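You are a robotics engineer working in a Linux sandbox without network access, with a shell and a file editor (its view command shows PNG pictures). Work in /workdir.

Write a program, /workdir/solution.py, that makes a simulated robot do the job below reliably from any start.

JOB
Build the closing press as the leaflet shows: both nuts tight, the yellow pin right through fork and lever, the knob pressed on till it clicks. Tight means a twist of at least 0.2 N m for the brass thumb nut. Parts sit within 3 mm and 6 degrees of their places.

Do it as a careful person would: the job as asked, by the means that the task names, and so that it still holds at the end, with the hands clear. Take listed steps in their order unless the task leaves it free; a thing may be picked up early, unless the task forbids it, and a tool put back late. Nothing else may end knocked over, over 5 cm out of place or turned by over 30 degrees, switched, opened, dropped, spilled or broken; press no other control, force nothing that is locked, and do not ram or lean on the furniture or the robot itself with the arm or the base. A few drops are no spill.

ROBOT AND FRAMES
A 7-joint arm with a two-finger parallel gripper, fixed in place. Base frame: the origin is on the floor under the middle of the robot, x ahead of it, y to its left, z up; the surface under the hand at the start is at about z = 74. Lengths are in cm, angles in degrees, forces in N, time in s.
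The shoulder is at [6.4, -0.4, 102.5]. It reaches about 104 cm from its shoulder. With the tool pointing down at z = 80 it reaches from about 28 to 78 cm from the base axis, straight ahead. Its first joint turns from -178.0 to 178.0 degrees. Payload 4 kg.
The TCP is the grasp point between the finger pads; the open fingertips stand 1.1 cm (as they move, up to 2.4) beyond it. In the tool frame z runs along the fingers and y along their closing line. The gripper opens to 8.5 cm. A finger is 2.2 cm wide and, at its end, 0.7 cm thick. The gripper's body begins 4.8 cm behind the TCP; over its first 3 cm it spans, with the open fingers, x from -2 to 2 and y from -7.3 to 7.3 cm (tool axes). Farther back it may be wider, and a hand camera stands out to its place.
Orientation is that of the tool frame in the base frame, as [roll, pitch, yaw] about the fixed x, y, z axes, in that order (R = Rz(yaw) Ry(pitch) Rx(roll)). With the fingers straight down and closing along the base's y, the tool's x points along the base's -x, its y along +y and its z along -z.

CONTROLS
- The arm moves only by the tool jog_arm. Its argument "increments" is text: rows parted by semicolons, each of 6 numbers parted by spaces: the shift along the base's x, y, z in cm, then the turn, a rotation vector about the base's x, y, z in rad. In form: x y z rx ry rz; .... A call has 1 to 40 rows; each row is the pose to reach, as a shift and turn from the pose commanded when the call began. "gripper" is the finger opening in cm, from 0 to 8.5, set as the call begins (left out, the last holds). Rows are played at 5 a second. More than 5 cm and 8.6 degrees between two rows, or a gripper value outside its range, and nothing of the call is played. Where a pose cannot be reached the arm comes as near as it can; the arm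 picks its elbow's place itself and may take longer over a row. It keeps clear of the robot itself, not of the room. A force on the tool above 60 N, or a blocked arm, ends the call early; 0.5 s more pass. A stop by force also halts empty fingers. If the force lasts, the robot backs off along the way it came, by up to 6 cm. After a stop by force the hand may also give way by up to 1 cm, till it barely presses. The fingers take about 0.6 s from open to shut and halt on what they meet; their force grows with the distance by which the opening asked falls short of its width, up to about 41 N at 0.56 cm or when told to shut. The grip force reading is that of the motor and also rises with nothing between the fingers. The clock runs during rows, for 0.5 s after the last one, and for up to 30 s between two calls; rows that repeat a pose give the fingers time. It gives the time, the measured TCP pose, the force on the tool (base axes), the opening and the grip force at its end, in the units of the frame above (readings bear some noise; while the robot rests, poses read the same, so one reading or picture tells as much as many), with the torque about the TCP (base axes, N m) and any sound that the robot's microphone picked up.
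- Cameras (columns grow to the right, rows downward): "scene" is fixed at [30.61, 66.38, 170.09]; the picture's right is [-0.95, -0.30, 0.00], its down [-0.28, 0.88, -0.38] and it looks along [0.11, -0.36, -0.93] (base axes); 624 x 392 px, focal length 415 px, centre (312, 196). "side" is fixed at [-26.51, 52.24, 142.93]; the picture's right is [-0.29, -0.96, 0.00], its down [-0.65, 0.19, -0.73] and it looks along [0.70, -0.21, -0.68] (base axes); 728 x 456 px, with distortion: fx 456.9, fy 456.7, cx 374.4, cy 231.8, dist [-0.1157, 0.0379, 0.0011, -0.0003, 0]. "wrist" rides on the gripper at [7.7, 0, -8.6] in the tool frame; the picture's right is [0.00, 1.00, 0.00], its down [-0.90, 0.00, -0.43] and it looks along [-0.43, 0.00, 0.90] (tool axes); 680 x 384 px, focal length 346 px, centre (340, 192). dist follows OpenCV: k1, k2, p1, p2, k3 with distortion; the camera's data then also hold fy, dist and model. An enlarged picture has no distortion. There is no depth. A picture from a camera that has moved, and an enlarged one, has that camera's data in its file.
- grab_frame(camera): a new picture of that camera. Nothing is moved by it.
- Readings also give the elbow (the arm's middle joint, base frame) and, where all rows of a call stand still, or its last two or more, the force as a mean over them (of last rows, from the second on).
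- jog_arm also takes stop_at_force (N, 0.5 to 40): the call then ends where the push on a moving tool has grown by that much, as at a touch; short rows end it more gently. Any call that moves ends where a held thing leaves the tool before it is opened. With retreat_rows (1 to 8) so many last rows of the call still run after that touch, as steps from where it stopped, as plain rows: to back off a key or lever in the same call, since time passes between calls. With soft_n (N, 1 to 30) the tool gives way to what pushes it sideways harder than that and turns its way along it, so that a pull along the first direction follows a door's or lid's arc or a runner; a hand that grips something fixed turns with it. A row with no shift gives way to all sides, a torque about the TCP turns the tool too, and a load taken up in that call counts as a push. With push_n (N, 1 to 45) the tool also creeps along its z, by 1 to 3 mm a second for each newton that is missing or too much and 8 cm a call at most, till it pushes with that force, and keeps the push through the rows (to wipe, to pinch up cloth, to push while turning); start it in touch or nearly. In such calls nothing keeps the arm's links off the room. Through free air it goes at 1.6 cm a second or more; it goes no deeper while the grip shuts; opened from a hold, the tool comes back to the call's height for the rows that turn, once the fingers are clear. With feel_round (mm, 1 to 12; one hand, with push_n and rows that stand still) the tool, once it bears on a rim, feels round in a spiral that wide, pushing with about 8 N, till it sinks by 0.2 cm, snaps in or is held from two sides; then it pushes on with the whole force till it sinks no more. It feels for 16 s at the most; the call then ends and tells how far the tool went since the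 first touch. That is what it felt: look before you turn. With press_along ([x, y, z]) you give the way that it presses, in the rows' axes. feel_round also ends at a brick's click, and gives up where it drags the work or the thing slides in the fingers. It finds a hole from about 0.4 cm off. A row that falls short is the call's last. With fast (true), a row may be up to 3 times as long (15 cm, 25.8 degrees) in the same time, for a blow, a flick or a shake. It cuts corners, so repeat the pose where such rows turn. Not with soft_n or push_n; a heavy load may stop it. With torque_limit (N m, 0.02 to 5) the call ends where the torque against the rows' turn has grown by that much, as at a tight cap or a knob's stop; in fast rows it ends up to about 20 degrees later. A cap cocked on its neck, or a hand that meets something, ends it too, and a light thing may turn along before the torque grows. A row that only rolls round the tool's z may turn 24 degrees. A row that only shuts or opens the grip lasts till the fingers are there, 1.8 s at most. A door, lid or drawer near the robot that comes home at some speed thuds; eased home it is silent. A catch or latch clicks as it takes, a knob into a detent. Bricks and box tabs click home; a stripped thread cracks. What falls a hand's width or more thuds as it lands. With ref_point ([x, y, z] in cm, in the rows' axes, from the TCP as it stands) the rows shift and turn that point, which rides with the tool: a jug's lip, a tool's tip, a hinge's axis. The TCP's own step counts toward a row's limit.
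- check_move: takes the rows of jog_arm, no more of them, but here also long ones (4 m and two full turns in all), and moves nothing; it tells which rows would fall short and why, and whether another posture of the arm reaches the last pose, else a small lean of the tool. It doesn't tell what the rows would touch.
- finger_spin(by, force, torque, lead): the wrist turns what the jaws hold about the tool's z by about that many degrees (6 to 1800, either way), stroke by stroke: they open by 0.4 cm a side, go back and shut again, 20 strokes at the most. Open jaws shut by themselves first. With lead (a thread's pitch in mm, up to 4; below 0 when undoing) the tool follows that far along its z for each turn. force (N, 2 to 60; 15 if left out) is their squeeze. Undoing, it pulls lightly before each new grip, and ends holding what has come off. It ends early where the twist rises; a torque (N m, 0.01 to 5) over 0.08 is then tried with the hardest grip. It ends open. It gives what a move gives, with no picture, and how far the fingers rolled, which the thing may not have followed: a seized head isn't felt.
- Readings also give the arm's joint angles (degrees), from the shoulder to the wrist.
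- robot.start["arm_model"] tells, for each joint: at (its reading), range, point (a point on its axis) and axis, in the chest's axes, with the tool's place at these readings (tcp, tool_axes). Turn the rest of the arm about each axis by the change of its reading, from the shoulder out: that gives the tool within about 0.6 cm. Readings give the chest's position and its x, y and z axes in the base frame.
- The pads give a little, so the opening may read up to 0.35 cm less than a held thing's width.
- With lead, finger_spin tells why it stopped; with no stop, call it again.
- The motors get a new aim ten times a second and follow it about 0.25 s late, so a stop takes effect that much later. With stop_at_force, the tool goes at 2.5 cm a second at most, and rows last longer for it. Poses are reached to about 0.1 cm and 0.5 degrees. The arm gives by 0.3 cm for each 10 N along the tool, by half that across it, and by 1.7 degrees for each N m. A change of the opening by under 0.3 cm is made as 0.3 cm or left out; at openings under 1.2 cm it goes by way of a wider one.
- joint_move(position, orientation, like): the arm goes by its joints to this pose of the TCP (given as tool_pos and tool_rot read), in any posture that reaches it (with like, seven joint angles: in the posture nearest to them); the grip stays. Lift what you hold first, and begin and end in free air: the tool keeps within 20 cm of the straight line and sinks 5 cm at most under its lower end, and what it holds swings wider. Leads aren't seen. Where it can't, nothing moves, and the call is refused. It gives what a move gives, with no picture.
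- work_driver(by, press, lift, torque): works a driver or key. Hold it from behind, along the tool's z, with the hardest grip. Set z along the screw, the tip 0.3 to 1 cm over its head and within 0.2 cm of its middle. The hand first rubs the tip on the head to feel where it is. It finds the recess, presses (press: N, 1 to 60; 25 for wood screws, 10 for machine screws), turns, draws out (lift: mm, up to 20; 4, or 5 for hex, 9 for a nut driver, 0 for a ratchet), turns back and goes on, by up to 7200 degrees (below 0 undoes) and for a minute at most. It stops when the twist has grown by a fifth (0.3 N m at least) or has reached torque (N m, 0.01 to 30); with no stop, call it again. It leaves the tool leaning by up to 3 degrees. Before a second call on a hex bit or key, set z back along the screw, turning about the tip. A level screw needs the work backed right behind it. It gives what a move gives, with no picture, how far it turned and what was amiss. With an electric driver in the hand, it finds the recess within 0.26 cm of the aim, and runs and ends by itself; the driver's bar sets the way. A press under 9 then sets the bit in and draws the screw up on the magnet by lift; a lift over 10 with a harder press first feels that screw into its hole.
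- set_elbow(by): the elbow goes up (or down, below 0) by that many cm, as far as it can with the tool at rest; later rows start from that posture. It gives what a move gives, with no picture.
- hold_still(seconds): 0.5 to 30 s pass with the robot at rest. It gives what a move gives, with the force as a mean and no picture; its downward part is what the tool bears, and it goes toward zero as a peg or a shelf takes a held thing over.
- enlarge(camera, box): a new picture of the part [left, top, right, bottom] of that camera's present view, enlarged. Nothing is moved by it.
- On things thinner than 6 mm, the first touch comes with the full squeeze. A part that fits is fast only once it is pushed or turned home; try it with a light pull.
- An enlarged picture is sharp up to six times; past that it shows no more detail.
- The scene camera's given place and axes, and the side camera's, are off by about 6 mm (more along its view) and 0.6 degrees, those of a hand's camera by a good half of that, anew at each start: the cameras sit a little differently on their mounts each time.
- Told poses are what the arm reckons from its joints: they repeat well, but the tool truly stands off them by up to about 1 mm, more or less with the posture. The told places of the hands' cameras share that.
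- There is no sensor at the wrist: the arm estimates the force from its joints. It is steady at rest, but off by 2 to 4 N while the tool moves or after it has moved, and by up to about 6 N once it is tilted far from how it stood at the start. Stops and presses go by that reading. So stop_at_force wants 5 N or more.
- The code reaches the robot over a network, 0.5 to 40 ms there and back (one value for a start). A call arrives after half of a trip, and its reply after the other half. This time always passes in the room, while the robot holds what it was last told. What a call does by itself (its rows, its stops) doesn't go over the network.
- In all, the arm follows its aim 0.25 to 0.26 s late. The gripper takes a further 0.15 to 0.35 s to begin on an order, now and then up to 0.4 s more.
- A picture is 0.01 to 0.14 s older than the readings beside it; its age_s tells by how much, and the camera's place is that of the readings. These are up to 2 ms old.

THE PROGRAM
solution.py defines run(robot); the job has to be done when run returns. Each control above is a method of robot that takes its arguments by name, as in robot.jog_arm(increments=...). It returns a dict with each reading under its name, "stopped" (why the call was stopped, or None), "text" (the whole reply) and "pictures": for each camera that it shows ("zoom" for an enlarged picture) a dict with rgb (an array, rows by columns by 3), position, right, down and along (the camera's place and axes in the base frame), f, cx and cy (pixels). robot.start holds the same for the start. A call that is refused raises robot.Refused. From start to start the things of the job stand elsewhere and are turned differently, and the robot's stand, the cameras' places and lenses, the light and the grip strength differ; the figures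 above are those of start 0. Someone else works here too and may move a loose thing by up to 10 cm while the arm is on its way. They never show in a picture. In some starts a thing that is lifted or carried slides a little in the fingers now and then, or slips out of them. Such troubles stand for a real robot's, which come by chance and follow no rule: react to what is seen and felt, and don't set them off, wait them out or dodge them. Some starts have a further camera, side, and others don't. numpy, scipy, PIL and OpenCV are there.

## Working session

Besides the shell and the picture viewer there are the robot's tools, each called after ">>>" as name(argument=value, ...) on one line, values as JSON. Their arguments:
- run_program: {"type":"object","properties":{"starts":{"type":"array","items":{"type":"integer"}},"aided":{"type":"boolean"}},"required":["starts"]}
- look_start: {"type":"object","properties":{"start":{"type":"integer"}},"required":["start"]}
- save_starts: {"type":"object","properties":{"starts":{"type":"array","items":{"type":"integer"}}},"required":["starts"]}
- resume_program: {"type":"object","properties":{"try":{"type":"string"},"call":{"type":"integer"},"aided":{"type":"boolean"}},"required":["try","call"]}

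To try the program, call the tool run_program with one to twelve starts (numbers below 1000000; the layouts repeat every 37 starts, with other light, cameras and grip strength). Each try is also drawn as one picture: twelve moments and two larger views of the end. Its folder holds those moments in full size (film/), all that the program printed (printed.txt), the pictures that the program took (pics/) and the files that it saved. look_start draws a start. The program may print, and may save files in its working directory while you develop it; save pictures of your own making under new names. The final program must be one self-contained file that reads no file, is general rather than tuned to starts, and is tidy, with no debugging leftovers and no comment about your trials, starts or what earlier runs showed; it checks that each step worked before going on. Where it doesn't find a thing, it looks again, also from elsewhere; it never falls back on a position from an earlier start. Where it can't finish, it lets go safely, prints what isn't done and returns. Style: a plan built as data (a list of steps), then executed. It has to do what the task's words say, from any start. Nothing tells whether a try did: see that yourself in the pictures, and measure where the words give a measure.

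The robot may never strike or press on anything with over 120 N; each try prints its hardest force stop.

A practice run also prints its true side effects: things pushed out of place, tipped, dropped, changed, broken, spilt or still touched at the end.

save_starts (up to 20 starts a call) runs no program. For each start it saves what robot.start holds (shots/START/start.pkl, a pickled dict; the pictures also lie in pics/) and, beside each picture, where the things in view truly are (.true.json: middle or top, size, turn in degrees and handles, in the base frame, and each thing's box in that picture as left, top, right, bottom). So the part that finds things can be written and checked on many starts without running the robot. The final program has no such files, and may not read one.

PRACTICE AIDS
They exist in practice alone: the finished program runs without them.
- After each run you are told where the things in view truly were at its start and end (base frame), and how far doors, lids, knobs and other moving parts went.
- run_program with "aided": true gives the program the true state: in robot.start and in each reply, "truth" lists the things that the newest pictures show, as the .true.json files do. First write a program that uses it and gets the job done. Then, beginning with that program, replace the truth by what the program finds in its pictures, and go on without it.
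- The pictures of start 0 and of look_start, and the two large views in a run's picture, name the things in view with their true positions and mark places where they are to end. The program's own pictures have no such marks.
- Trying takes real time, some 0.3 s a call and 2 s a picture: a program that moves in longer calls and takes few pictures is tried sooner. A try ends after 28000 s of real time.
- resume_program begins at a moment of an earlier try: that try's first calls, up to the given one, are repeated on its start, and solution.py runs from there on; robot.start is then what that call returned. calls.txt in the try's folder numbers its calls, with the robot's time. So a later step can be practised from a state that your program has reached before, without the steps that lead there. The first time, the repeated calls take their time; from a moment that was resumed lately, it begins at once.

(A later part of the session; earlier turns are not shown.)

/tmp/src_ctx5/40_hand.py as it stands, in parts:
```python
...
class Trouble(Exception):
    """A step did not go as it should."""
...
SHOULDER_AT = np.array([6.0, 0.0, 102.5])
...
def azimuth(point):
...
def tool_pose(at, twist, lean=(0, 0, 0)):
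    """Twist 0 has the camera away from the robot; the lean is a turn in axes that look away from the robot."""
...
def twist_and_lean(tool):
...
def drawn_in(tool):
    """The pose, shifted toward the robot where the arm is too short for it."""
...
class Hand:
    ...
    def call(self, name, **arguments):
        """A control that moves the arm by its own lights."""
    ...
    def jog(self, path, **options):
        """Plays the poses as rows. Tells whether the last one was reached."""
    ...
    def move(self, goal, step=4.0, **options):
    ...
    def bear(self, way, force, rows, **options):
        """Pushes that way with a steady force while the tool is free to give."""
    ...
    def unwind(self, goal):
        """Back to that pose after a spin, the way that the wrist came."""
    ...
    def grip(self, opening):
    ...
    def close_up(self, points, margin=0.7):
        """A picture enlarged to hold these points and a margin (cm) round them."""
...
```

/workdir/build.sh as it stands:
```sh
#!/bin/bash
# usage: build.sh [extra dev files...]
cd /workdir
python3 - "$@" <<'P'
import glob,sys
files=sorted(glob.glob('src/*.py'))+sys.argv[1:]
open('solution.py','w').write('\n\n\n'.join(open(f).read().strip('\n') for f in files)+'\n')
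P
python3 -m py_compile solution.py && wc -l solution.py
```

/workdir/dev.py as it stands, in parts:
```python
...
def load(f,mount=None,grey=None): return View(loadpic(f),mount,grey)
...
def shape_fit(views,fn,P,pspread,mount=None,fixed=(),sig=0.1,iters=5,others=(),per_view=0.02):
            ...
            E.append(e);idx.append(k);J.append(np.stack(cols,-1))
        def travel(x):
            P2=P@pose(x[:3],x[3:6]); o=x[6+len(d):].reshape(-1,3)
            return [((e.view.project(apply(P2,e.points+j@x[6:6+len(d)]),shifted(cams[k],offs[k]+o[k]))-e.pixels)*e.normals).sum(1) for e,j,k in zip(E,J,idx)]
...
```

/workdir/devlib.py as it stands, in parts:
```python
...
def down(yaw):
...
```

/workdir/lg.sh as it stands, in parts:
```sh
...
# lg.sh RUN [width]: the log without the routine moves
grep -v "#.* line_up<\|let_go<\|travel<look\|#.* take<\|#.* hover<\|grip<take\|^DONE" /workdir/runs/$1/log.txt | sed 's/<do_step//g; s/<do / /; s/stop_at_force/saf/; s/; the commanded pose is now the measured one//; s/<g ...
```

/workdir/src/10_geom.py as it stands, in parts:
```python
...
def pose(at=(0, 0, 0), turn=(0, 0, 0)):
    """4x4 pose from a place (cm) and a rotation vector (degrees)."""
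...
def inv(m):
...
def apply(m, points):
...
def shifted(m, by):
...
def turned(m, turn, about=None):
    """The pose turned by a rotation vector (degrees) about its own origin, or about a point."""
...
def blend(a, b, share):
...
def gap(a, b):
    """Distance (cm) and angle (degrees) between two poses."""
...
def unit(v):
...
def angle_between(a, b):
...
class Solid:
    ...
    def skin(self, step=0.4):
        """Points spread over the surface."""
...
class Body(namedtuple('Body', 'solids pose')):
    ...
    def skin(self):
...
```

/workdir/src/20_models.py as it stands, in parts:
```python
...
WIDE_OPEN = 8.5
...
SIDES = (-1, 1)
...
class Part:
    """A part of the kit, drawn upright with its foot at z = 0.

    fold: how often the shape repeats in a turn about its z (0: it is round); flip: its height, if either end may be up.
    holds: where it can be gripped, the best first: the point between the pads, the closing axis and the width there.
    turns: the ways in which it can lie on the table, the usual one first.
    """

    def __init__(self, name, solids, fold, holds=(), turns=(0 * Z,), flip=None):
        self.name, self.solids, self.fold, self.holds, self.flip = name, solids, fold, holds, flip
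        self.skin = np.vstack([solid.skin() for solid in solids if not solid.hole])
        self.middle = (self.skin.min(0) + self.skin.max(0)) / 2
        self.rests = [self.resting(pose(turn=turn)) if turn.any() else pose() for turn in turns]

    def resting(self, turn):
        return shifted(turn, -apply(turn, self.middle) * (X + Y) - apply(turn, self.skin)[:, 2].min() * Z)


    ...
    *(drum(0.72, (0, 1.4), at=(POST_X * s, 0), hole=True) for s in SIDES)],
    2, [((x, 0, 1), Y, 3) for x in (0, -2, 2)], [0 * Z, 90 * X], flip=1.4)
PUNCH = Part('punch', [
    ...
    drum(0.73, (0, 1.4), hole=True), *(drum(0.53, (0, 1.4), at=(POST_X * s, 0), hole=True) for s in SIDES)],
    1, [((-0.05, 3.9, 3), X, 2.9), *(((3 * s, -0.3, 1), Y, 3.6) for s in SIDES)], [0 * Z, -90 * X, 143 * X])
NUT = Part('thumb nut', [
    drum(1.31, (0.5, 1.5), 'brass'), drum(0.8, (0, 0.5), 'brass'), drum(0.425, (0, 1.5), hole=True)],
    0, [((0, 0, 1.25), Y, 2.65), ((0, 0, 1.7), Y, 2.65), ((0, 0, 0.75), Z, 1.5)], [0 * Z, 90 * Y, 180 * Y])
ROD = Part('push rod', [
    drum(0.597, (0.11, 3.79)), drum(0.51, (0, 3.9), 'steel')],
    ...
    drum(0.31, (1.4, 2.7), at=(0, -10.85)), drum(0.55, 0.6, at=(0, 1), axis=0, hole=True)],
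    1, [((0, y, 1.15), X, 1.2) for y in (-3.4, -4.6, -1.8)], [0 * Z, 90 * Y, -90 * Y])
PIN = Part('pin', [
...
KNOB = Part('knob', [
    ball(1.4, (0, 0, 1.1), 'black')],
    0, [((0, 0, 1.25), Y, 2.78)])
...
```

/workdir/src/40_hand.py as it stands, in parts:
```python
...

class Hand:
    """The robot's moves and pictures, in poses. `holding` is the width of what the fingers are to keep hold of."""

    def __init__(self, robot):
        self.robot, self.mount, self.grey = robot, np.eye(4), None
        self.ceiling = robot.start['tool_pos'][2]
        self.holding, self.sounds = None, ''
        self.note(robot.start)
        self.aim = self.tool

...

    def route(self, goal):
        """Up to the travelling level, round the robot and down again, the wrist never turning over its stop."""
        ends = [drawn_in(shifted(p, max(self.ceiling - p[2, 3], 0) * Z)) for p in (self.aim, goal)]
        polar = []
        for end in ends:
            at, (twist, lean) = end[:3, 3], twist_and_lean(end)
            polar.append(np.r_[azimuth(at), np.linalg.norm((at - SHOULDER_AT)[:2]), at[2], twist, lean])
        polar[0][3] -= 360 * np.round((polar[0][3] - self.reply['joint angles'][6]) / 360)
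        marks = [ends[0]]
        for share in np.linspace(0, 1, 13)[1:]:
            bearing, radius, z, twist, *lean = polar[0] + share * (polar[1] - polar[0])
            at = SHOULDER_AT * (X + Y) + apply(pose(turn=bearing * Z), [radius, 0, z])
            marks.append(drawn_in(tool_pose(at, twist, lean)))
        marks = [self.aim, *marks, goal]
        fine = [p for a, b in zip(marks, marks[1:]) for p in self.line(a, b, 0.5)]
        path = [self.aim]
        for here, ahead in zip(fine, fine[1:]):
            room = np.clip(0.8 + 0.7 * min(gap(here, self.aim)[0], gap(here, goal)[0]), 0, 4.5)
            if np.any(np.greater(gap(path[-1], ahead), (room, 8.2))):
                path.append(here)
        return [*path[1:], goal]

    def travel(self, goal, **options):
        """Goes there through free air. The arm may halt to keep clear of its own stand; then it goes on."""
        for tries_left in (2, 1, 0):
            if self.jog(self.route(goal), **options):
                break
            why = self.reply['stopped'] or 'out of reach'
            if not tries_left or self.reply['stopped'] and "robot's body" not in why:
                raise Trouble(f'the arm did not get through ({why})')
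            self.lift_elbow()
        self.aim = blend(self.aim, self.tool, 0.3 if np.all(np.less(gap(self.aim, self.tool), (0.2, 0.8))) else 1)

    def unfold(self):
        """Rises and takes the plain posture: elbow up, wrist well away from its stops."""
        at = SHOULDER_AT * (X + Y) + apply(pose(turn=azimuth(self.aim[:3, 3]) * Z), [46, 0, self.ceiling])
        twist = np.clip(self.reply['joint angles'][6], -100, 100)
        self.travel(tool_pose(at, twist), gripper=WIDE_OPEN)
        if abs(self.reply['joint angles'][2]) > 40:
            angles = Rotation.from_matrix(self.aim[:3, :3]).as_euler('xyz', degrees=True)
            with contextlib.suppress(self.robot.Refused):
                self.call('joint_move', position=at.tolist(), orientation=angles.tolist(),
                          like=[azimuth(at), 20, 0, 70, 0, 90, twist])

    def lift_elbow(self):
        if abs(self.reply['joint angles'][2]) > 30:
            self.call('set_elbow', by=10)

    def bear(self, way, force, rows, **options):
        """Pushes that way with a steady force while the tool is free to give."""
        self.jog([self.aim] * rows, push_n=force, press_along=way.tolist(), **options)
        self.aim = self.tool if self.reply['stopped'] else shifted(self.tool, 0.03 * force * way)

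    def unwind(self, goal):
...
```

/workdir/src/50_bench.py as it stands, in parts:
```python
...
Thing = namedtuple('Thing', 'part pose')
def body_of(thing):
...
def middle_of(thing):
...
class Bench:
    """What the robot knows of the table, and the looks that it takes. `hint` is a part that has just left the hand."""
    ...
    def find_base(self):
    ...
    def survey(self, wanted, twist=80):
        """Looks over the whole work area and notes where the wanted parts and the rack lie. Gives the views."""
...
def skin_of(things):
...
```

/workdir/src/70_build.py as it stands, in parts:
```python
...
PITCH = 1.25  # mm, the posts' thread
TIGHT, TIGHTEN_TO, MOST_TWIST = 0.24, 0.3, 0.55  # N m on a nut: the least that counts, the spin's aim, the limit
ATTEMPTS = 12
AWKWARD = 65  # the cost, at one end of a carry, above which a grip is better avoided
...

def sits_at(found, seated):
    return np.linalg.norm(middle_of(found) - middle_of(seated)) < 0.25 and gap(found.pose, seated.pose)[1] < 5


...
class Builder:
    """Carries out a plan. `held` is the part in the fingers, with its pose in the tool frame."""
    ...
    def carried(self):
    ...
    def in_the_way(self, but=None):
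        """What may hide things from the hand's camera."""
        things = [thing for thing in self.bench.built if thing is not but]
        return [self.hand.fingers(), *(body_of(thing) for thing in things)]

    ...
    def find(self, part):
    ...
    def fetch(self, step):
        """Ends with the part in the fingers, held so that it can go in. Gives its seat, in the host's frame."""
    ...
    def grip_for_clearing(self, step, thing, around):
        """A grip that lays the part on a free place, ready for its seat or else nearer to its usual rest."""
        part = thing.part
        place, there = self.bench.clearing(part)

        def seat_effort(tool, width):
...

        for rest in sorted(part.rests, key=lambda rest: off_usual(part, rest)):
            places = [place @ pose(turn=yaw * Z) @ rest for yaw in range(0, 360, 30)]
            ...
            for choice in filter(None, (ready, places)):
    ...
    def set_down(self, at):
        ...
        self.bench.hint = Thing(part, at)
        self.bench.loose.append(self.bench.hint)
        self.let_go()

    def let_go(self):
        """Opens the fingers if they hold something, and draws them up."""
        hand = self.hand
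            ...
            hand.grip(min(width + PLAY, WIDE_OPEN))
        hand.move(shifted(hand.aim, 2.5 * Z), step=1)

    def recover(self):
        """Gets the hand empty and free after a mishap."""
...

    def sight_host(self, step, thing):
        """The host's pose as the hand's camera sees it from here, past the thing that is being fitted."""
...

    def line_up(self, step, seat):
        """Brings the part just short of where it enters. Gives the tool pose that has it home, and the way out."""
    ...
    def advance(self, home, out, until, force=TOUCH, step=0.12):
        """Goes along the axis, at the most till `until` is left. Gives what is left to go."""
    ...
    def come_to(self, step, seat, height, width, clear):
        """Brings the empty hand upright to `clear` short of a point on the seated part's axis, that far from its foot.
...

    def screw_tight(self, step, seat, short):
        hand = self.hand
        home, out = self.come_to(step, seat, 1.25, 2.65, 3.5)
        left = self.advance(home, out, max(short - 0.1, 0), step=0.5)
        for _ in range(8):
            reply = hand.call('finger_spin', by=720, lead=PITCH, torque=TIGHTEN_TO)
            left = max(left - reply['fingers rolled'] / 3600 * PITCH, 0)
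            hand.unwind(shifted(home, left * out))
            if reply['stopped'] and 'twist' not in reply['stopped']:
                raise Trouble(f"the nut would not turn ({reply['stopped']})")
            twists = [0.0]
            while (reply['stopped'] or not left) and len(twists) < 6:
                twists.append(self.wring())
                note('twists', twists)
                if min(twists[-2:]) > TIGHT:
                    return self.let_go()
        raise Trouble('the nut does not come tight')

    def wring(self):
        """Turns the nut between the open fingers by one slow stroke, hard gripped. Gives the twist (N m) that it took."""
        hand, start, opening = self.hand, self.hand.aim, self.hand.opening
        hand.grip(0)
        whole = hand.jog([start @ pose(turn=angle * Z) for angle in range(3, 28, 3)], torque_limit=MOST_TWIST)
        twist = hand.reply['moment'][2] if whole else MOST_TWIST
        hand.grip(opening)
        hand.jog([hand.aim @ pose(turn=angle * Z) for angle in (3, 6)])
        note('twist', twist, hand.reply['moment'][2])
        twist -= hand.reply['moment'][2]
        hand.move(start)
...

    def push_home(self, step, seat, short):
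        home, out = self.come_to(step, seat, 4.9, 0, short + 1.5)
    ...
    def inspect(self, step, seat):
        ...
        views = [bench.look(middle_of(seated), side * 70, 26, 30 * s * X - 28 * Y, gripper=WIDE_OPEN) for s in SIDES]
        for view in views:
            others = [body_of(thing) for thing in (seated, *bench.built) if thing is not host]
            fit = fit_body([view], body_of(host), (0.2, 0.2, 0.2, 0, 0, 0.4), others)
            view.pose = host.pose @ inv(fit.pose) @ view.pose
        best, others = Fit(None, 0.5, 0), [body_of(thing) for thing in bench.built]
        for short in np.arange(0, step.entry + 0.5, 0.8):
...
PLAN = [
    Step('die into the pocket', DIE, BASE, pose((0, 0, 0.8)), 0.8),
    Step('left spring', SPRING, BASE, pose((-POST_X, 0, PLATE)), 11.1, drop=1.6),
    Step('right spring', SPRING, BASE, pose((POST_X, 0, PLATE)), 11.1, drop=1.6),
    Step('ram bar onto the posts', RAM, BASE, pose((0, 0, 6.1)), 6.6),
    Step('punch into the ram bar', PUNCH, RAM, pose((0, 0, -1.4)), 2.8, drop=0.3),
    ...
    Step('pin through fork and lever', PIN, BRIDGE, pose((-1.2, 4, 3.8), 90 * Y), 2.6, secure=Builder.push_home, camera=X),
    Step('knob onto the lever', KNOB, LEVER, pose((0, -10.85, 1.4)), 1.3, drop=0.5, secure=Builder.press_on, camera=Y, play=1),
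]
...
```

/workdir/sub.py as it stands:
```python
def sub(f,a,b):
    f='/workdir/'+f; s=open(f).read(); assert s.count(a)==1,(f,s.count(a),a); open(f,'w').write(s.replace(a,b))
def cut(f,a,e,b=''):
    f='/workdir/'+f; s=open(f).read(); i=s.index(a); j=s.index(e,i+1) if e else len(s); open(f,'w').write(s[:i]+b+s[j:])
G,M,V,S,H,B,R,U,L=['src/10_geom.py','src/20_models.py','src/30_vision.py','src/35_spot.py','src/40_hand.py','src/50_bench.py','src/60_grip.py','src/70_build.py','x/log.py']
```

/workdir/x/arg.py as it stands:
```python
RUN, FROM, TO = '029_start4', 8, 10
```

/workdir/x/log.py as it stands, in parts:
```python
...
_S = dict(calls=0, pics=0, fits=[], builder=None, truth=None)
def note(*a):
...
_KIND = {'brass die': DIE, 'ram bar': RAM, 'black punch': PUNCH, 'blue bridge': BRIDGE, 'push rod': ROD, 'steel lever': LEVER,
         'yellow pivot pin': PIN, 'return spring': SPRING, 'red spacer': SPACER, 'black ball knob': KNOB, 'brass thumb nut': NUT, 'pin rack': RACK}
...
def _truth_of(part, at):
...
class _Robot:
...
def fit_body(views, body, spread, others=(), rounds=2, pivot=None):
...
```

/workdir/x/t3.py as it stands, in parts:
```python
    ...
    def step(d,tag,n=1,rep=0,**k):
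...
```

```bash
cd /workdir && grep -B3 "TROUBLE the part slipped" runs/0*/log.txt | grep "#" | cut -c1-200 | sed 's/<do_step//; s/F\[[^]]*\]//'; cat > /tmp/e1.py <<'E'
from sub import *
# hosts
sub(U, '''        things = [thing for thing in self.bench.built if thing is not but]
''', '''        things = [thing for thing in self.bench.built if thing.part is not but]
''')
cut(U, '    def sight_host(', '    def line_up(', '''    def host_in(self, view, step, slack, others):
        """The host's pose as that view shows it, past these other bodies."""
        host, spread = self.host(step), (slack, slack, slack, step.play / 2, 0, 0.4 + step.play)
        fit = fit_body([view], body_of(host), spread, others, pivot=host.pose)
        return fit.pose if fit.score > 0.5 else host.pose

    def sight_host(self, step, thing):
        """The host's pose as the hand's camera sees it from here, past the thing that is being fitted."""
        view = self.hand.close_up(body_of(self.host(step)).skin())
        return self.host_in(view, step, 0.1, [*self.in_the_way(but=step.host), body_of(thing)])

''')
sub(U, '''        for view in views:
            others = [body_of(thing) for thing in (seated, *bench.built) if thing is not host]
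            fit = fit_body([view], body_of(host), (0.2, 0.2, 0.2, 0, 0, 0.4), others)
            view.pose = host.pose @ inv(fit.pose) @ view.pose
''', '''        others = [body_of(thing) for thing in (seated, *bench.built) if thing.part is not step.host]
        for view in views:
            view.pose = host.pose @ inv(self.host_in(view, step, 0.2, others)) @ view.pose
''')
sub(U, "camera=Y, play=1)", "camera=Y, play=2)")
sub(U, '''def sits_at(found, seated):
    return np.linalg.norm(middle_of(found) - middle_of(seated)) < 0.25 and gap(found.pose, seated.pose)[1] < 5
''', '''def sits_at(found, seated, play):
    off = np.linalg.norm(middle_of(found) - middle_of(seated))
    return off < 0.25 + 0.1 * play and gap(found.pose, seated.pose)[1] < 5
''')
sub(U, "sits_at(found, seated):\n                    self", "sits_at(found, seated, step.play):\n                    self")
# nuts
cut(U, '    def screw_tight(', '    def push_home(', '''    def screw_tight(self, step, seat, short):
        """Spins the nut down. It is tight when the twist asked for has come twice, with hard strokes in between."""
        hand, reached = self.hand, 0
        home, out = self.come_to(step, seat, 1.25, 2.65, 3.5)
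        left = self.advance(home, out, max(short - 0.1, 0), step=0.5)
        for twist in SPIN_TWISTS:
            reply = hand.call('finger_spin', by=800, lead=PITCH, torque=twist)
            left = max(left - reply['fingers rolled'] / 3600 * PITCH, 0)
            hand.unwind(shifted(home, left * out))
            if reply['stopped'] and 'twist' not in reply['stopped']:
                raise Trouble(f"the nut would not turn ({reply['stopped']})")
            reached += bool(reply['stopped'])
            if reached == 2:
                return self.let_go()
            if reached:
                self.wring()
        raise Trouble('the nut does not come tight')

    def wring(self):
        """Turns the nut between the open fingers by a few slow strokes, hard gripped."""
        hand, start, opening = self.hand, self.hand.aim, self.hand.opening
        for _ in range(3):
            hand.grip(0)
            hand.jog([start @ pose(turn=angle * Z) for angle in range(3, 28, 3)], torque_limit=MOST_TWIST)
            hand.grip(opening)
            hand.move(start)

''')
sub(U, "TIGHT, TIGHTEN_TO, MOST_TWIST = 0.24, 0.3, 0.55  # N m on a nut: the least that counts, the spin's aim, the limit\n",
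 "SPIN_TWISTS = [0.3] * 6 + [0.26] * 4  # N m asked of a nut, spin by spin: less where the pads slip on it\nMOST_TWIST = 0.55\n")
# arm
cut(H, '    def travel(', '    def bear(', '''    def travel(self, goal, **options):
        """Goes there through free air. Where the arm halts to keep clear of its own stand, it goes on by its joints."""
        for tries_left in (2, 1, 0):
            if self.jog(self.route(goal), **options):
                break
            why = self.reply['stopped'] or 'out of reach'
            if not tries_left or self.reply['stopped'] and "robot's body" not in why:
                raise Trouble(f'the arm did not get through ({why})')
            self.move(self.aloft(self.aim))
            self.swing(goal if tries_left == 1 else self.aim)
        self.aim = blend(self.aim, self.tool, 0.3 if np.all(np.less(gap(self.aim, self.tool), (0.2, 0.8))) else 1)

    def swing(self, tool):
        """Goes by the joints to high over that pose, into the plain posture."""
        goal = self.aloft(tool, 6)
        angles = Rotation.from_matrix(goal[:3, :3]).as_euler('xyz', degrees=True)
        with contextlib.suppress(self.robot.Refused):
            self.call('joint_move', position=goal[:3, 3].tolist(), orientation=angles.tolist(), like=plain_posture(goal))

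    def unfold(self):
        """Rises and takes the plain posture, with the wrist well away from its stops."""
        at = SHOULDER_AT * (X + Y) + apply(pose(turn=azimuth(self.aim[:3, 3]) * Z), [46, 0, self.ceiling])
        self.travel(tool_pose(at, np.clip(self.reply['joint angles'][6], -100, 100)), gripper=WIDE_OPEN)
        if abs(self.reply['joint angles'][2]) > 40:
            self.swing(self.aim)

    def lift_elbow(self):
        if not plain_posture(self.aim)[2] - 30 < self.reply['joint angles'][2] < 30:
            self.call('set_elbow', by=10)

''')
sub(H, '''    def route(self, goal):
        """Up to the travelling level, round the robot and down again, the wrist never turning over its stop."""
        ends = [drawn_in(shifted(p, max(self.ceiling - p[2, 3], 0) * Z)) for p in (self.aim, goal)]
''', '''    def aloft(self, tool, extra=0):
        """The pose, raised to the travelling level or that much over it."""
        return drawn_in(shifted(tool, max(self.ceiling + extra - tool[2, 3], 0) * Z))

    def route(self, goal):
        """Up to the travelling level, round the robot and down again, the wrist never turning over its stop."""
        ends = [self.aloft(self.aim), self.aloft(goal)]
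''')
sub(H, '''class Hand:
''', '''def plain_posture(tool):
    """Rough joint angles for the pose with the elbow up, and swung away from the mast on the stand's left."""
    bearing = azimuth(tool[:3, 3])
    away = max(bearing - 60, 0)
    return [float(angle) for angle in (bearing - 0.7 * away, 25, -away, 70, 0, 90, twist_and_lean(tool)[0])]


class Hand:
''')
# tips
sub(M, '''    turns: the ways in which it can lie on the table, the usual one first.
    """

    def __init__(self, name, solids, fold, holds=(), turns=(0 * Z,), flip=None):''', '''    turns: the ways in which it can lie on the table, the usual one first.
    tips: slanted ways to set it down, from which it falls into a better one.
    """

    def __init__(self, name, solids, fold, holds=(), turns=(0 * Z,), tips=(), flip=None):''')
sub(M, '''for turn in turns]
''', '''for turn in turns]
        self.tips = [self.resting(pose(turn=turn)) for turn in tips]
''')
sub(M, "2, [((x, 0, 1), Y, 3) for x in (0, -2, 2)], [0 * Z, 90 * X], flip=1.4)", "2, [*(((x, 0, 1), Y, 3) for x in (0, -2, 2)), *(((0, s, 0.7), Z, 1.4) for s in SIDES)],\n    [0 * Z, 90 * X], [45 * X, 135 * X], flip=1.4)")
sub(M, "[0 * Z, -90 * X, 143 * X])", "\n    [0 * Z, 143 * X, 90 * X, -90 * X], [45 * X])")
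sub(M, "((0, 0, 0.75), Z, 1.5)], [0 * Z, 90 * Y, 180 * Y])", "((0, 0, 0.75), Z, 1.5)],\n    [0 * Z, 45 * Y, 90 * Y, 180 * Y])")
sub(M, "1, [((0, y, 1.15), X, 1.2) for y in (-3.4, -4.6, -1.8)], [0 * Z, 90 * Y, -90 * Y])", "1, [*(((0, y, 1.15), X, 1.2) for y in (-3.4, -4.6, -1.8)), ((0, -10.85, 2.55), Y, 0.62)],\n    [0 * Z, 90 * Y, -90 * Y, 180 * Y], [135 * Y])")
sub(U, "for rest in sorted(part.rests, key", "for rest in sorted(part.rests + part.tips, key")
sub(U, '''        self.bench.loose.append(self.bench.hint)
        self.let_go()

    def let_go(self):
        """Opens the fingers if they hold something, and draws them up."""''', '''        self.bench.loose.append(self.bench.hint)
        self.let_go(-tool[:3, 2])

    def let_go(self, way=Z):
        """Opens the fingers if they hold something, and draws them away."""''')
sub(U, "hand.move(shifted(hand.aim, 2.5 * Z), step=1)", "hand.move(shifted(hand.aim, 2.5 * way), step=1)")
E
python3 /tmp/e1.py && sed -i 's/[ ]*$//' src/20_models.py && ./build.sh x/log.py; sed -n 1,40p dev.py
```

```text
runs/029_start1/log.txt-  #226 t382  travel<line_up<insert<do  p[30.39, 33.48, 96.99]  w2.56 q3=17 q7=-123 stopped in row 6: the held thing left the tool; the commanded pose is now 
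runs/032_start14/log.txt-  #182 t325  travel<line_up<insert<do  p[40.32, 55.69, 96.74]  w0.0 q3=-21 q7=74 stopped in row 8: the held thing left the tool; the commanded pose is now the
runs/032_start14/log.txt-  #313 t539  travel<line_up<insert<do  p[46.43, 34.78, 96.79]  w0.0 q3=8 q7=-20 stopped in row 7: the held thing left the tool; the commanded pose is now the
runs/032_start17/log.txt-  #177 t345  take<fetch<do {'stop_at_force': 7} p[31.49, 36.17, 76.7]  w3.95 q3=-14 q7=66  
runs/032_start17/log.txt-  #178 t347  grip<take<fetch<do {'gripper': 0.0} p[31.49, 36.17, 76.71]  w3.0 q3=-14 q7=66  
runs/032_start17/log.txt-  #179 t348  take<fetch<do  p[31.46, 36.13, 78.21]  w0.0 q3=-14 q7=66 stopped in row 2: the held thing left the tool; the commanded pose is now the measured 
runs/032_start8/log.txt-  #228 t409  take<fetch<do {'stop_at_force': 7} p[23.22, 58.55, 76.56]  w4.05 q3=24 q7=-6  
runs/032_start8/log.txt-  #229 t410  grip<take<fetch<do {'gripper': 0.0} p[23.21, 58.55, 76.56]  w2.99 q3=24 q7=-7  
runs/032_start8/log.txt-  #230 t412  take<fetch<do  p[23.2, 58.56, 78.07]  w0.0 q3=24 q7=-7 stopped in row 2: the held thing left the tool; the commanded pose is now the measured on
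runs/032_start8/log.txt-  #907 t2119  travel<line_up<insert<do  p[60.13, 39.1, 80.88]  w0.0 q3=9 q7=-2 stopped in row 1: the held thing left the tool; the commanded pose is now the m
1780 solution.py
import glob,json,pickle,os,sys
import numpy as np
np.set_printoptions(precision=3,suppress=True,linewidth=170)
for _f in sorted(glob.glob('/workdir/src/*.py')): exec(compile(open(_f).read(),_f,'exec'))
from mont import mont
def loadpic(f):
    j=json.load(open(f[:-3]+'json')); j['rgb']=cv2.imread(f)[:,:,::-1].copy(); return j
def load(f,mount=None,grey=None): return View(loadpic(f),mount,grey)
def draw(view,bodies,others=(),k=1,im=None,col=(0,255,255)):
    if im is None: im=cv2.resize(view.rgb[:,:,::-1],None,fx=k,fy=k,interpolation=cv2.INTER_CUBIC)
    for b in bodies:
        e=Edges(view,b,others,3)
        if not len(e.points): continue
        o,w=e.match(np.zeros(len(e.points)),1.6)
        for p,ww in zip(e.pixels,w):
            cv2.circle(im,tuple(np.rint(((p+0.5)*k-0.5)*8).astype(int).tolist()),7,col if ww>0.2 else (255,0,255),-1,cv2.LINE_AA,3)
    return im
import inspect
def shape_fit(views,fn,P,pspread,mount=None,fixed=(),sig=0.1,iters=5,others=(),per_view=0.02):
    allp={k:v.default for k,v in inspect.signature(fn).parameters.items()}
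    names=[k for k in allp if k not in fixed]
    d=np.array([allp[k] for k in names],float); ps=np.maximum(np.array(pspread,float),1e-5)
    nv=len(views); offs=np.zeros((nv,3)); cams=[v.pose for v in views]
    mk=lambda d: fn(**{**allp,**dict(zip(names,d))})
    for it in range(iters):
        S=mk(d);E=[];J=[];idx=[]
        for k,v in enumerate(views):
            v.pose=shifted(cams[k],offs[k]); e=Edges(v,Body(S,P),others,8,900)
            if not len(e.points): continue
            eye=apply(inv(P),v.eye); step=max(3/v.scale(P[:3,3]),sum(s.half.sum() for s in S if s.drawn)*3/900)
            al=lambda S:np.vstack([s.outline(eye,step)[0] for s in S if s.drawn])
            A=al(S); j=np.array([np.argmin(np.abs(A-p).sum(1)) for p in e.points]); cols=[]
            for h in np.eye(len(d))*1e-6:
                B=al(mk(d+h)); sg=1
                if len(B)!=len(A): B=al(mk(d-h)); sg=-1
                cols.append(sg*(B[j]-A[j])/1e-6 if len(B)==len(A) else 0*A[j])
            E.append(e);idx.append(k);J.append(np.stack(cols,-1))
        def travel(x):
            P2=P@pose(x[:3],x[3:6]); o=x[6+len(d):].reshape(-1,3)
            return [((e.view.project(apply(P2,e.points+j@x[6:6+len(d)]),shifted(cams[k],offs[k]+o[k]))-e.pixels)*e.normals).sum(1) for e,j,k in zip(E,J,idx)]
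```

```bash
cd /workdir && python3 -c "
import json,glob
t=json.load(open(glob.glob('shots/3/pics/*scene.true.json')[0])); print(t if isinstance(t,dict) and len(str(t))<600 else str(t)[:700])"; cat show.py; cat > x/drop.py <<'E'
_exam = Bench.examine
def _ex(s, thing):
    first = _S['pics'] + 1; found, around = _exam(s, thing)
    T = [t for t in _S['truth'] or [] if _KIND.get(t['name']) is thing.part]
    note('EXAM', thing.part.name, 'pics', first, 'asked', apply(inv(s.frame), middle_of(thing)).round(1), 'found', found and (apply(inv(s.frame), middle_of(found)).round(1).tolist(), round(angle_between(found.pose[:3, 2], Z))),
         'truth', [(apply(inv(s.frame), t['centre']).round(1).tolist(), t.get('tilt')) for t in T])
    return found, around
Bench.examine = _ex
def _fetch(b, step):
    for _ in range(6):
        try: return b.fetch(step)
        except Trouble: b.recover()
def run(robot):
    b = Builder(_Robot(robot), PLAN); hand = b.hand
    rng = np.random.default_rng(int(abs(robot.start['tool_pos'][0]) * 100) + SEED)
    try:
        b.bench.find_base(); b.bench.survey([s.part for s in PLAN])
        for index in ORDER:
            step = PLAN[index]
            for k in range(DROPS + 1):
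                c0 = _S['calls']; note('CYCLE', step.part.name, k, 'call', c0)
                try: seat = _fetch(b, step)
                except GiveUp: seat = None
                if seat is None: note('RESULT', step.part.name, k, 'FAILED', _S['calls'] - c0); b.recover(); break
                goal = b.host(step).pose @ seat @ inv(b.held.pose)
                try:
                    up = hand.aloft(hand.aim); path = hand.route(shifted(goal, 15 * Z)); n = next((i for i, p in enumerate(path) if p[2, 3] > up[2, 3] - 0.5), 5)
                    hand.jog(path[:n + 1]); hand.close_up(skin_of([b.carried()]))
                    t = min([t for t in _S['truth'] if _KIND.get(t['name']) is step.part], key=lambda t: np.linalg.norm(t['centre'] - middle_of(b.carried())))
                    if k: note('RESULT', step.part.name, k, 'held', _S['calls'] - c0, 'tilt mine/true', round(angle_between(b.carried().pose[:3, 2], Z)), t.get('tilt'), _truth_of(step.part, b.carried().pose))
                    if k == DROPS and step.part is KNOB: break
                    held, hand.holding = b.held, None
                    hand.jog([shifted(hand.aim, -2 * Z), shifted(hand.aim, -4 * Z)])
                    d = unit((path[min(n + 3, len(path) - 1)] - path[n])[:3, 3] * (X + Y)); v = rng.uniform(0, 2.5); w = rng.normal(size=3) * (2, 2, 4)
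                    w *= min(1, 7 / np.linalg.norm(w))
                    hand.jog([turned(shifted(hand.aim, min(j, 2) * 2 * Z + j * v * d), j * w) for j in (1, 2, 3)], gripper=WIDE_OPEN)
                    note('DROPPED', step.part.name, apply(inv(b.bench.frame), middle_of(b.carried())).round(1))
                    hand.holding = 99; b.hand.opening = 0; b.held = held
                    part, at = held.part, middle_of(b.carried())
                    b.bench.hint = Thing(part, pose([*at[:2], b.table]) @ part.rests[0]); b.held = hand.holding = None
                    hand.move(shifted(hand.aim, 1 * Z))
                    if k == DROPS:
                        try: b.find(part)
                        except GiveUp: note('RESULT', part.name, 'last', 'NOT FOUND')
                except Trouble: b.recover()
    finally: _pickle.dump(dict(pics=_S['pics'], fits=_S['fits'], frame=b.bench.frame, mount=b.hand.mount, grey=b.hand.grey), open('fits.pkl', 'wb'))
E
python3 - <<'E'
import re
s=open('/workdir/x/drop.py').read()
# the last cycle puts the part back instead of dropping it
s=s.replace("""                    if k == DROPS and step.part is KNOB: break
""","""                    if k == DROPS: b.set_down(b.taken_from); b.bench.hint = None; break
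""").replace("""                    if k == DROPS:
                        try: b.find(part)
                        except GiveUp: note('RESULT', part.name, 'last', 'NOT FOUND')
""","")
open('/workdir/x/drop.py','w').write(s)
E
echo "ORDER, DROPS, SEED = [0, 1, 3, 4, 5, 7, 8, 10, 11, 12, 13], 1, 0" > x/arg.py; ./build.sh x/log.py x/arg.py x/drop.py
```

```text
{'time_s': 0.0, 'things': [{'name': 'brass die', 'centre': [60.9, 21.5, 75.1], 'size': [4.4, 3.0, 2.2], 'yaw': -21.0, 'tilt': 0, 'foot_top_z': [74.0, 76.2], 'box': [268, 138, 282, 159]}, {'name': 'ram bar', 'centre': [38.5, 28.1, 74.7], 'size': [14.0, 3.0, 1.4], 'yaw': -98.0, 'tilt': 0, 'foot_top_z': [74.0, 75.4], 'box': [249, 234, 315, 263]}, {'name': 'black punch', 'centre': [52.2, -9.1, 75.9], 'size': [2.0, 2.0, 3.8], 'yaw': 127.0, 'tilt': 0, 'foot_top_z': [74.0, 77.8], 'box': [409, 128, 418, 141]}, {'name': 'blue bridge', 'centre': [37.5, 0.6, 76.5], 'size': [14.0, 7.7, 5.0], 'yaw': -54.0, 'tilt': 0, 'foot_top_z': [74.0, 79.0], 'box': [382, 183, 431, 243]}, {'name': 'push rod', 'centre':
"""show.py run idx... : overlays of logged fits"""
from dev import *
PARTS={p.name:p for p in [BASE]+PLAINEST_FIRST}
def fingers_body(w,P):
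    h=Hand.__new__(Hand); h.opening=w; h.tool=P; return h.fingers()
def getfit(run,i):
    D=pickle.load(open(f'/workdir/runs/{run}/fits.pkl','rb')); f=D['fits'][i]
    fs=sorted(glob.glob(f'/workdir/runs/{run}/pics/*zoom.png'),key=lambda s:int(os.path.basename(s).split('_')[0]))
    V=[]
    for n,c in zip(f['pics'],f['cams']):
        v=load(fs[n-1+(len(fs)-D.get("pics",len(fs)))],None,f['grey']); v.pose=c; V.append(v)
    O=[Body(PARTS[n].solids,p) if isinstance(n,str) else fingers_body(n,p) for n,p in f['others']]
    return f,V,O,PARTS[f['part']]
if __name__=='__main__':
    run=sys.argv[1]; ims=[];lab=[]
    for a in sys.argv[2:]:
        if '_' in a: run=a; continue
        f,V,O,part=getfit(run,int(a))
        for v in V: ims.append(draw(v,[Body(part.solids,f['fit'][0])],O)); lab.append(f"{run} {a} {f['who']} {f['fit'][1]:.2f}")
    mont(ims,3,'/workdir/v/a.png',1,lab)
1828 solution.py
```

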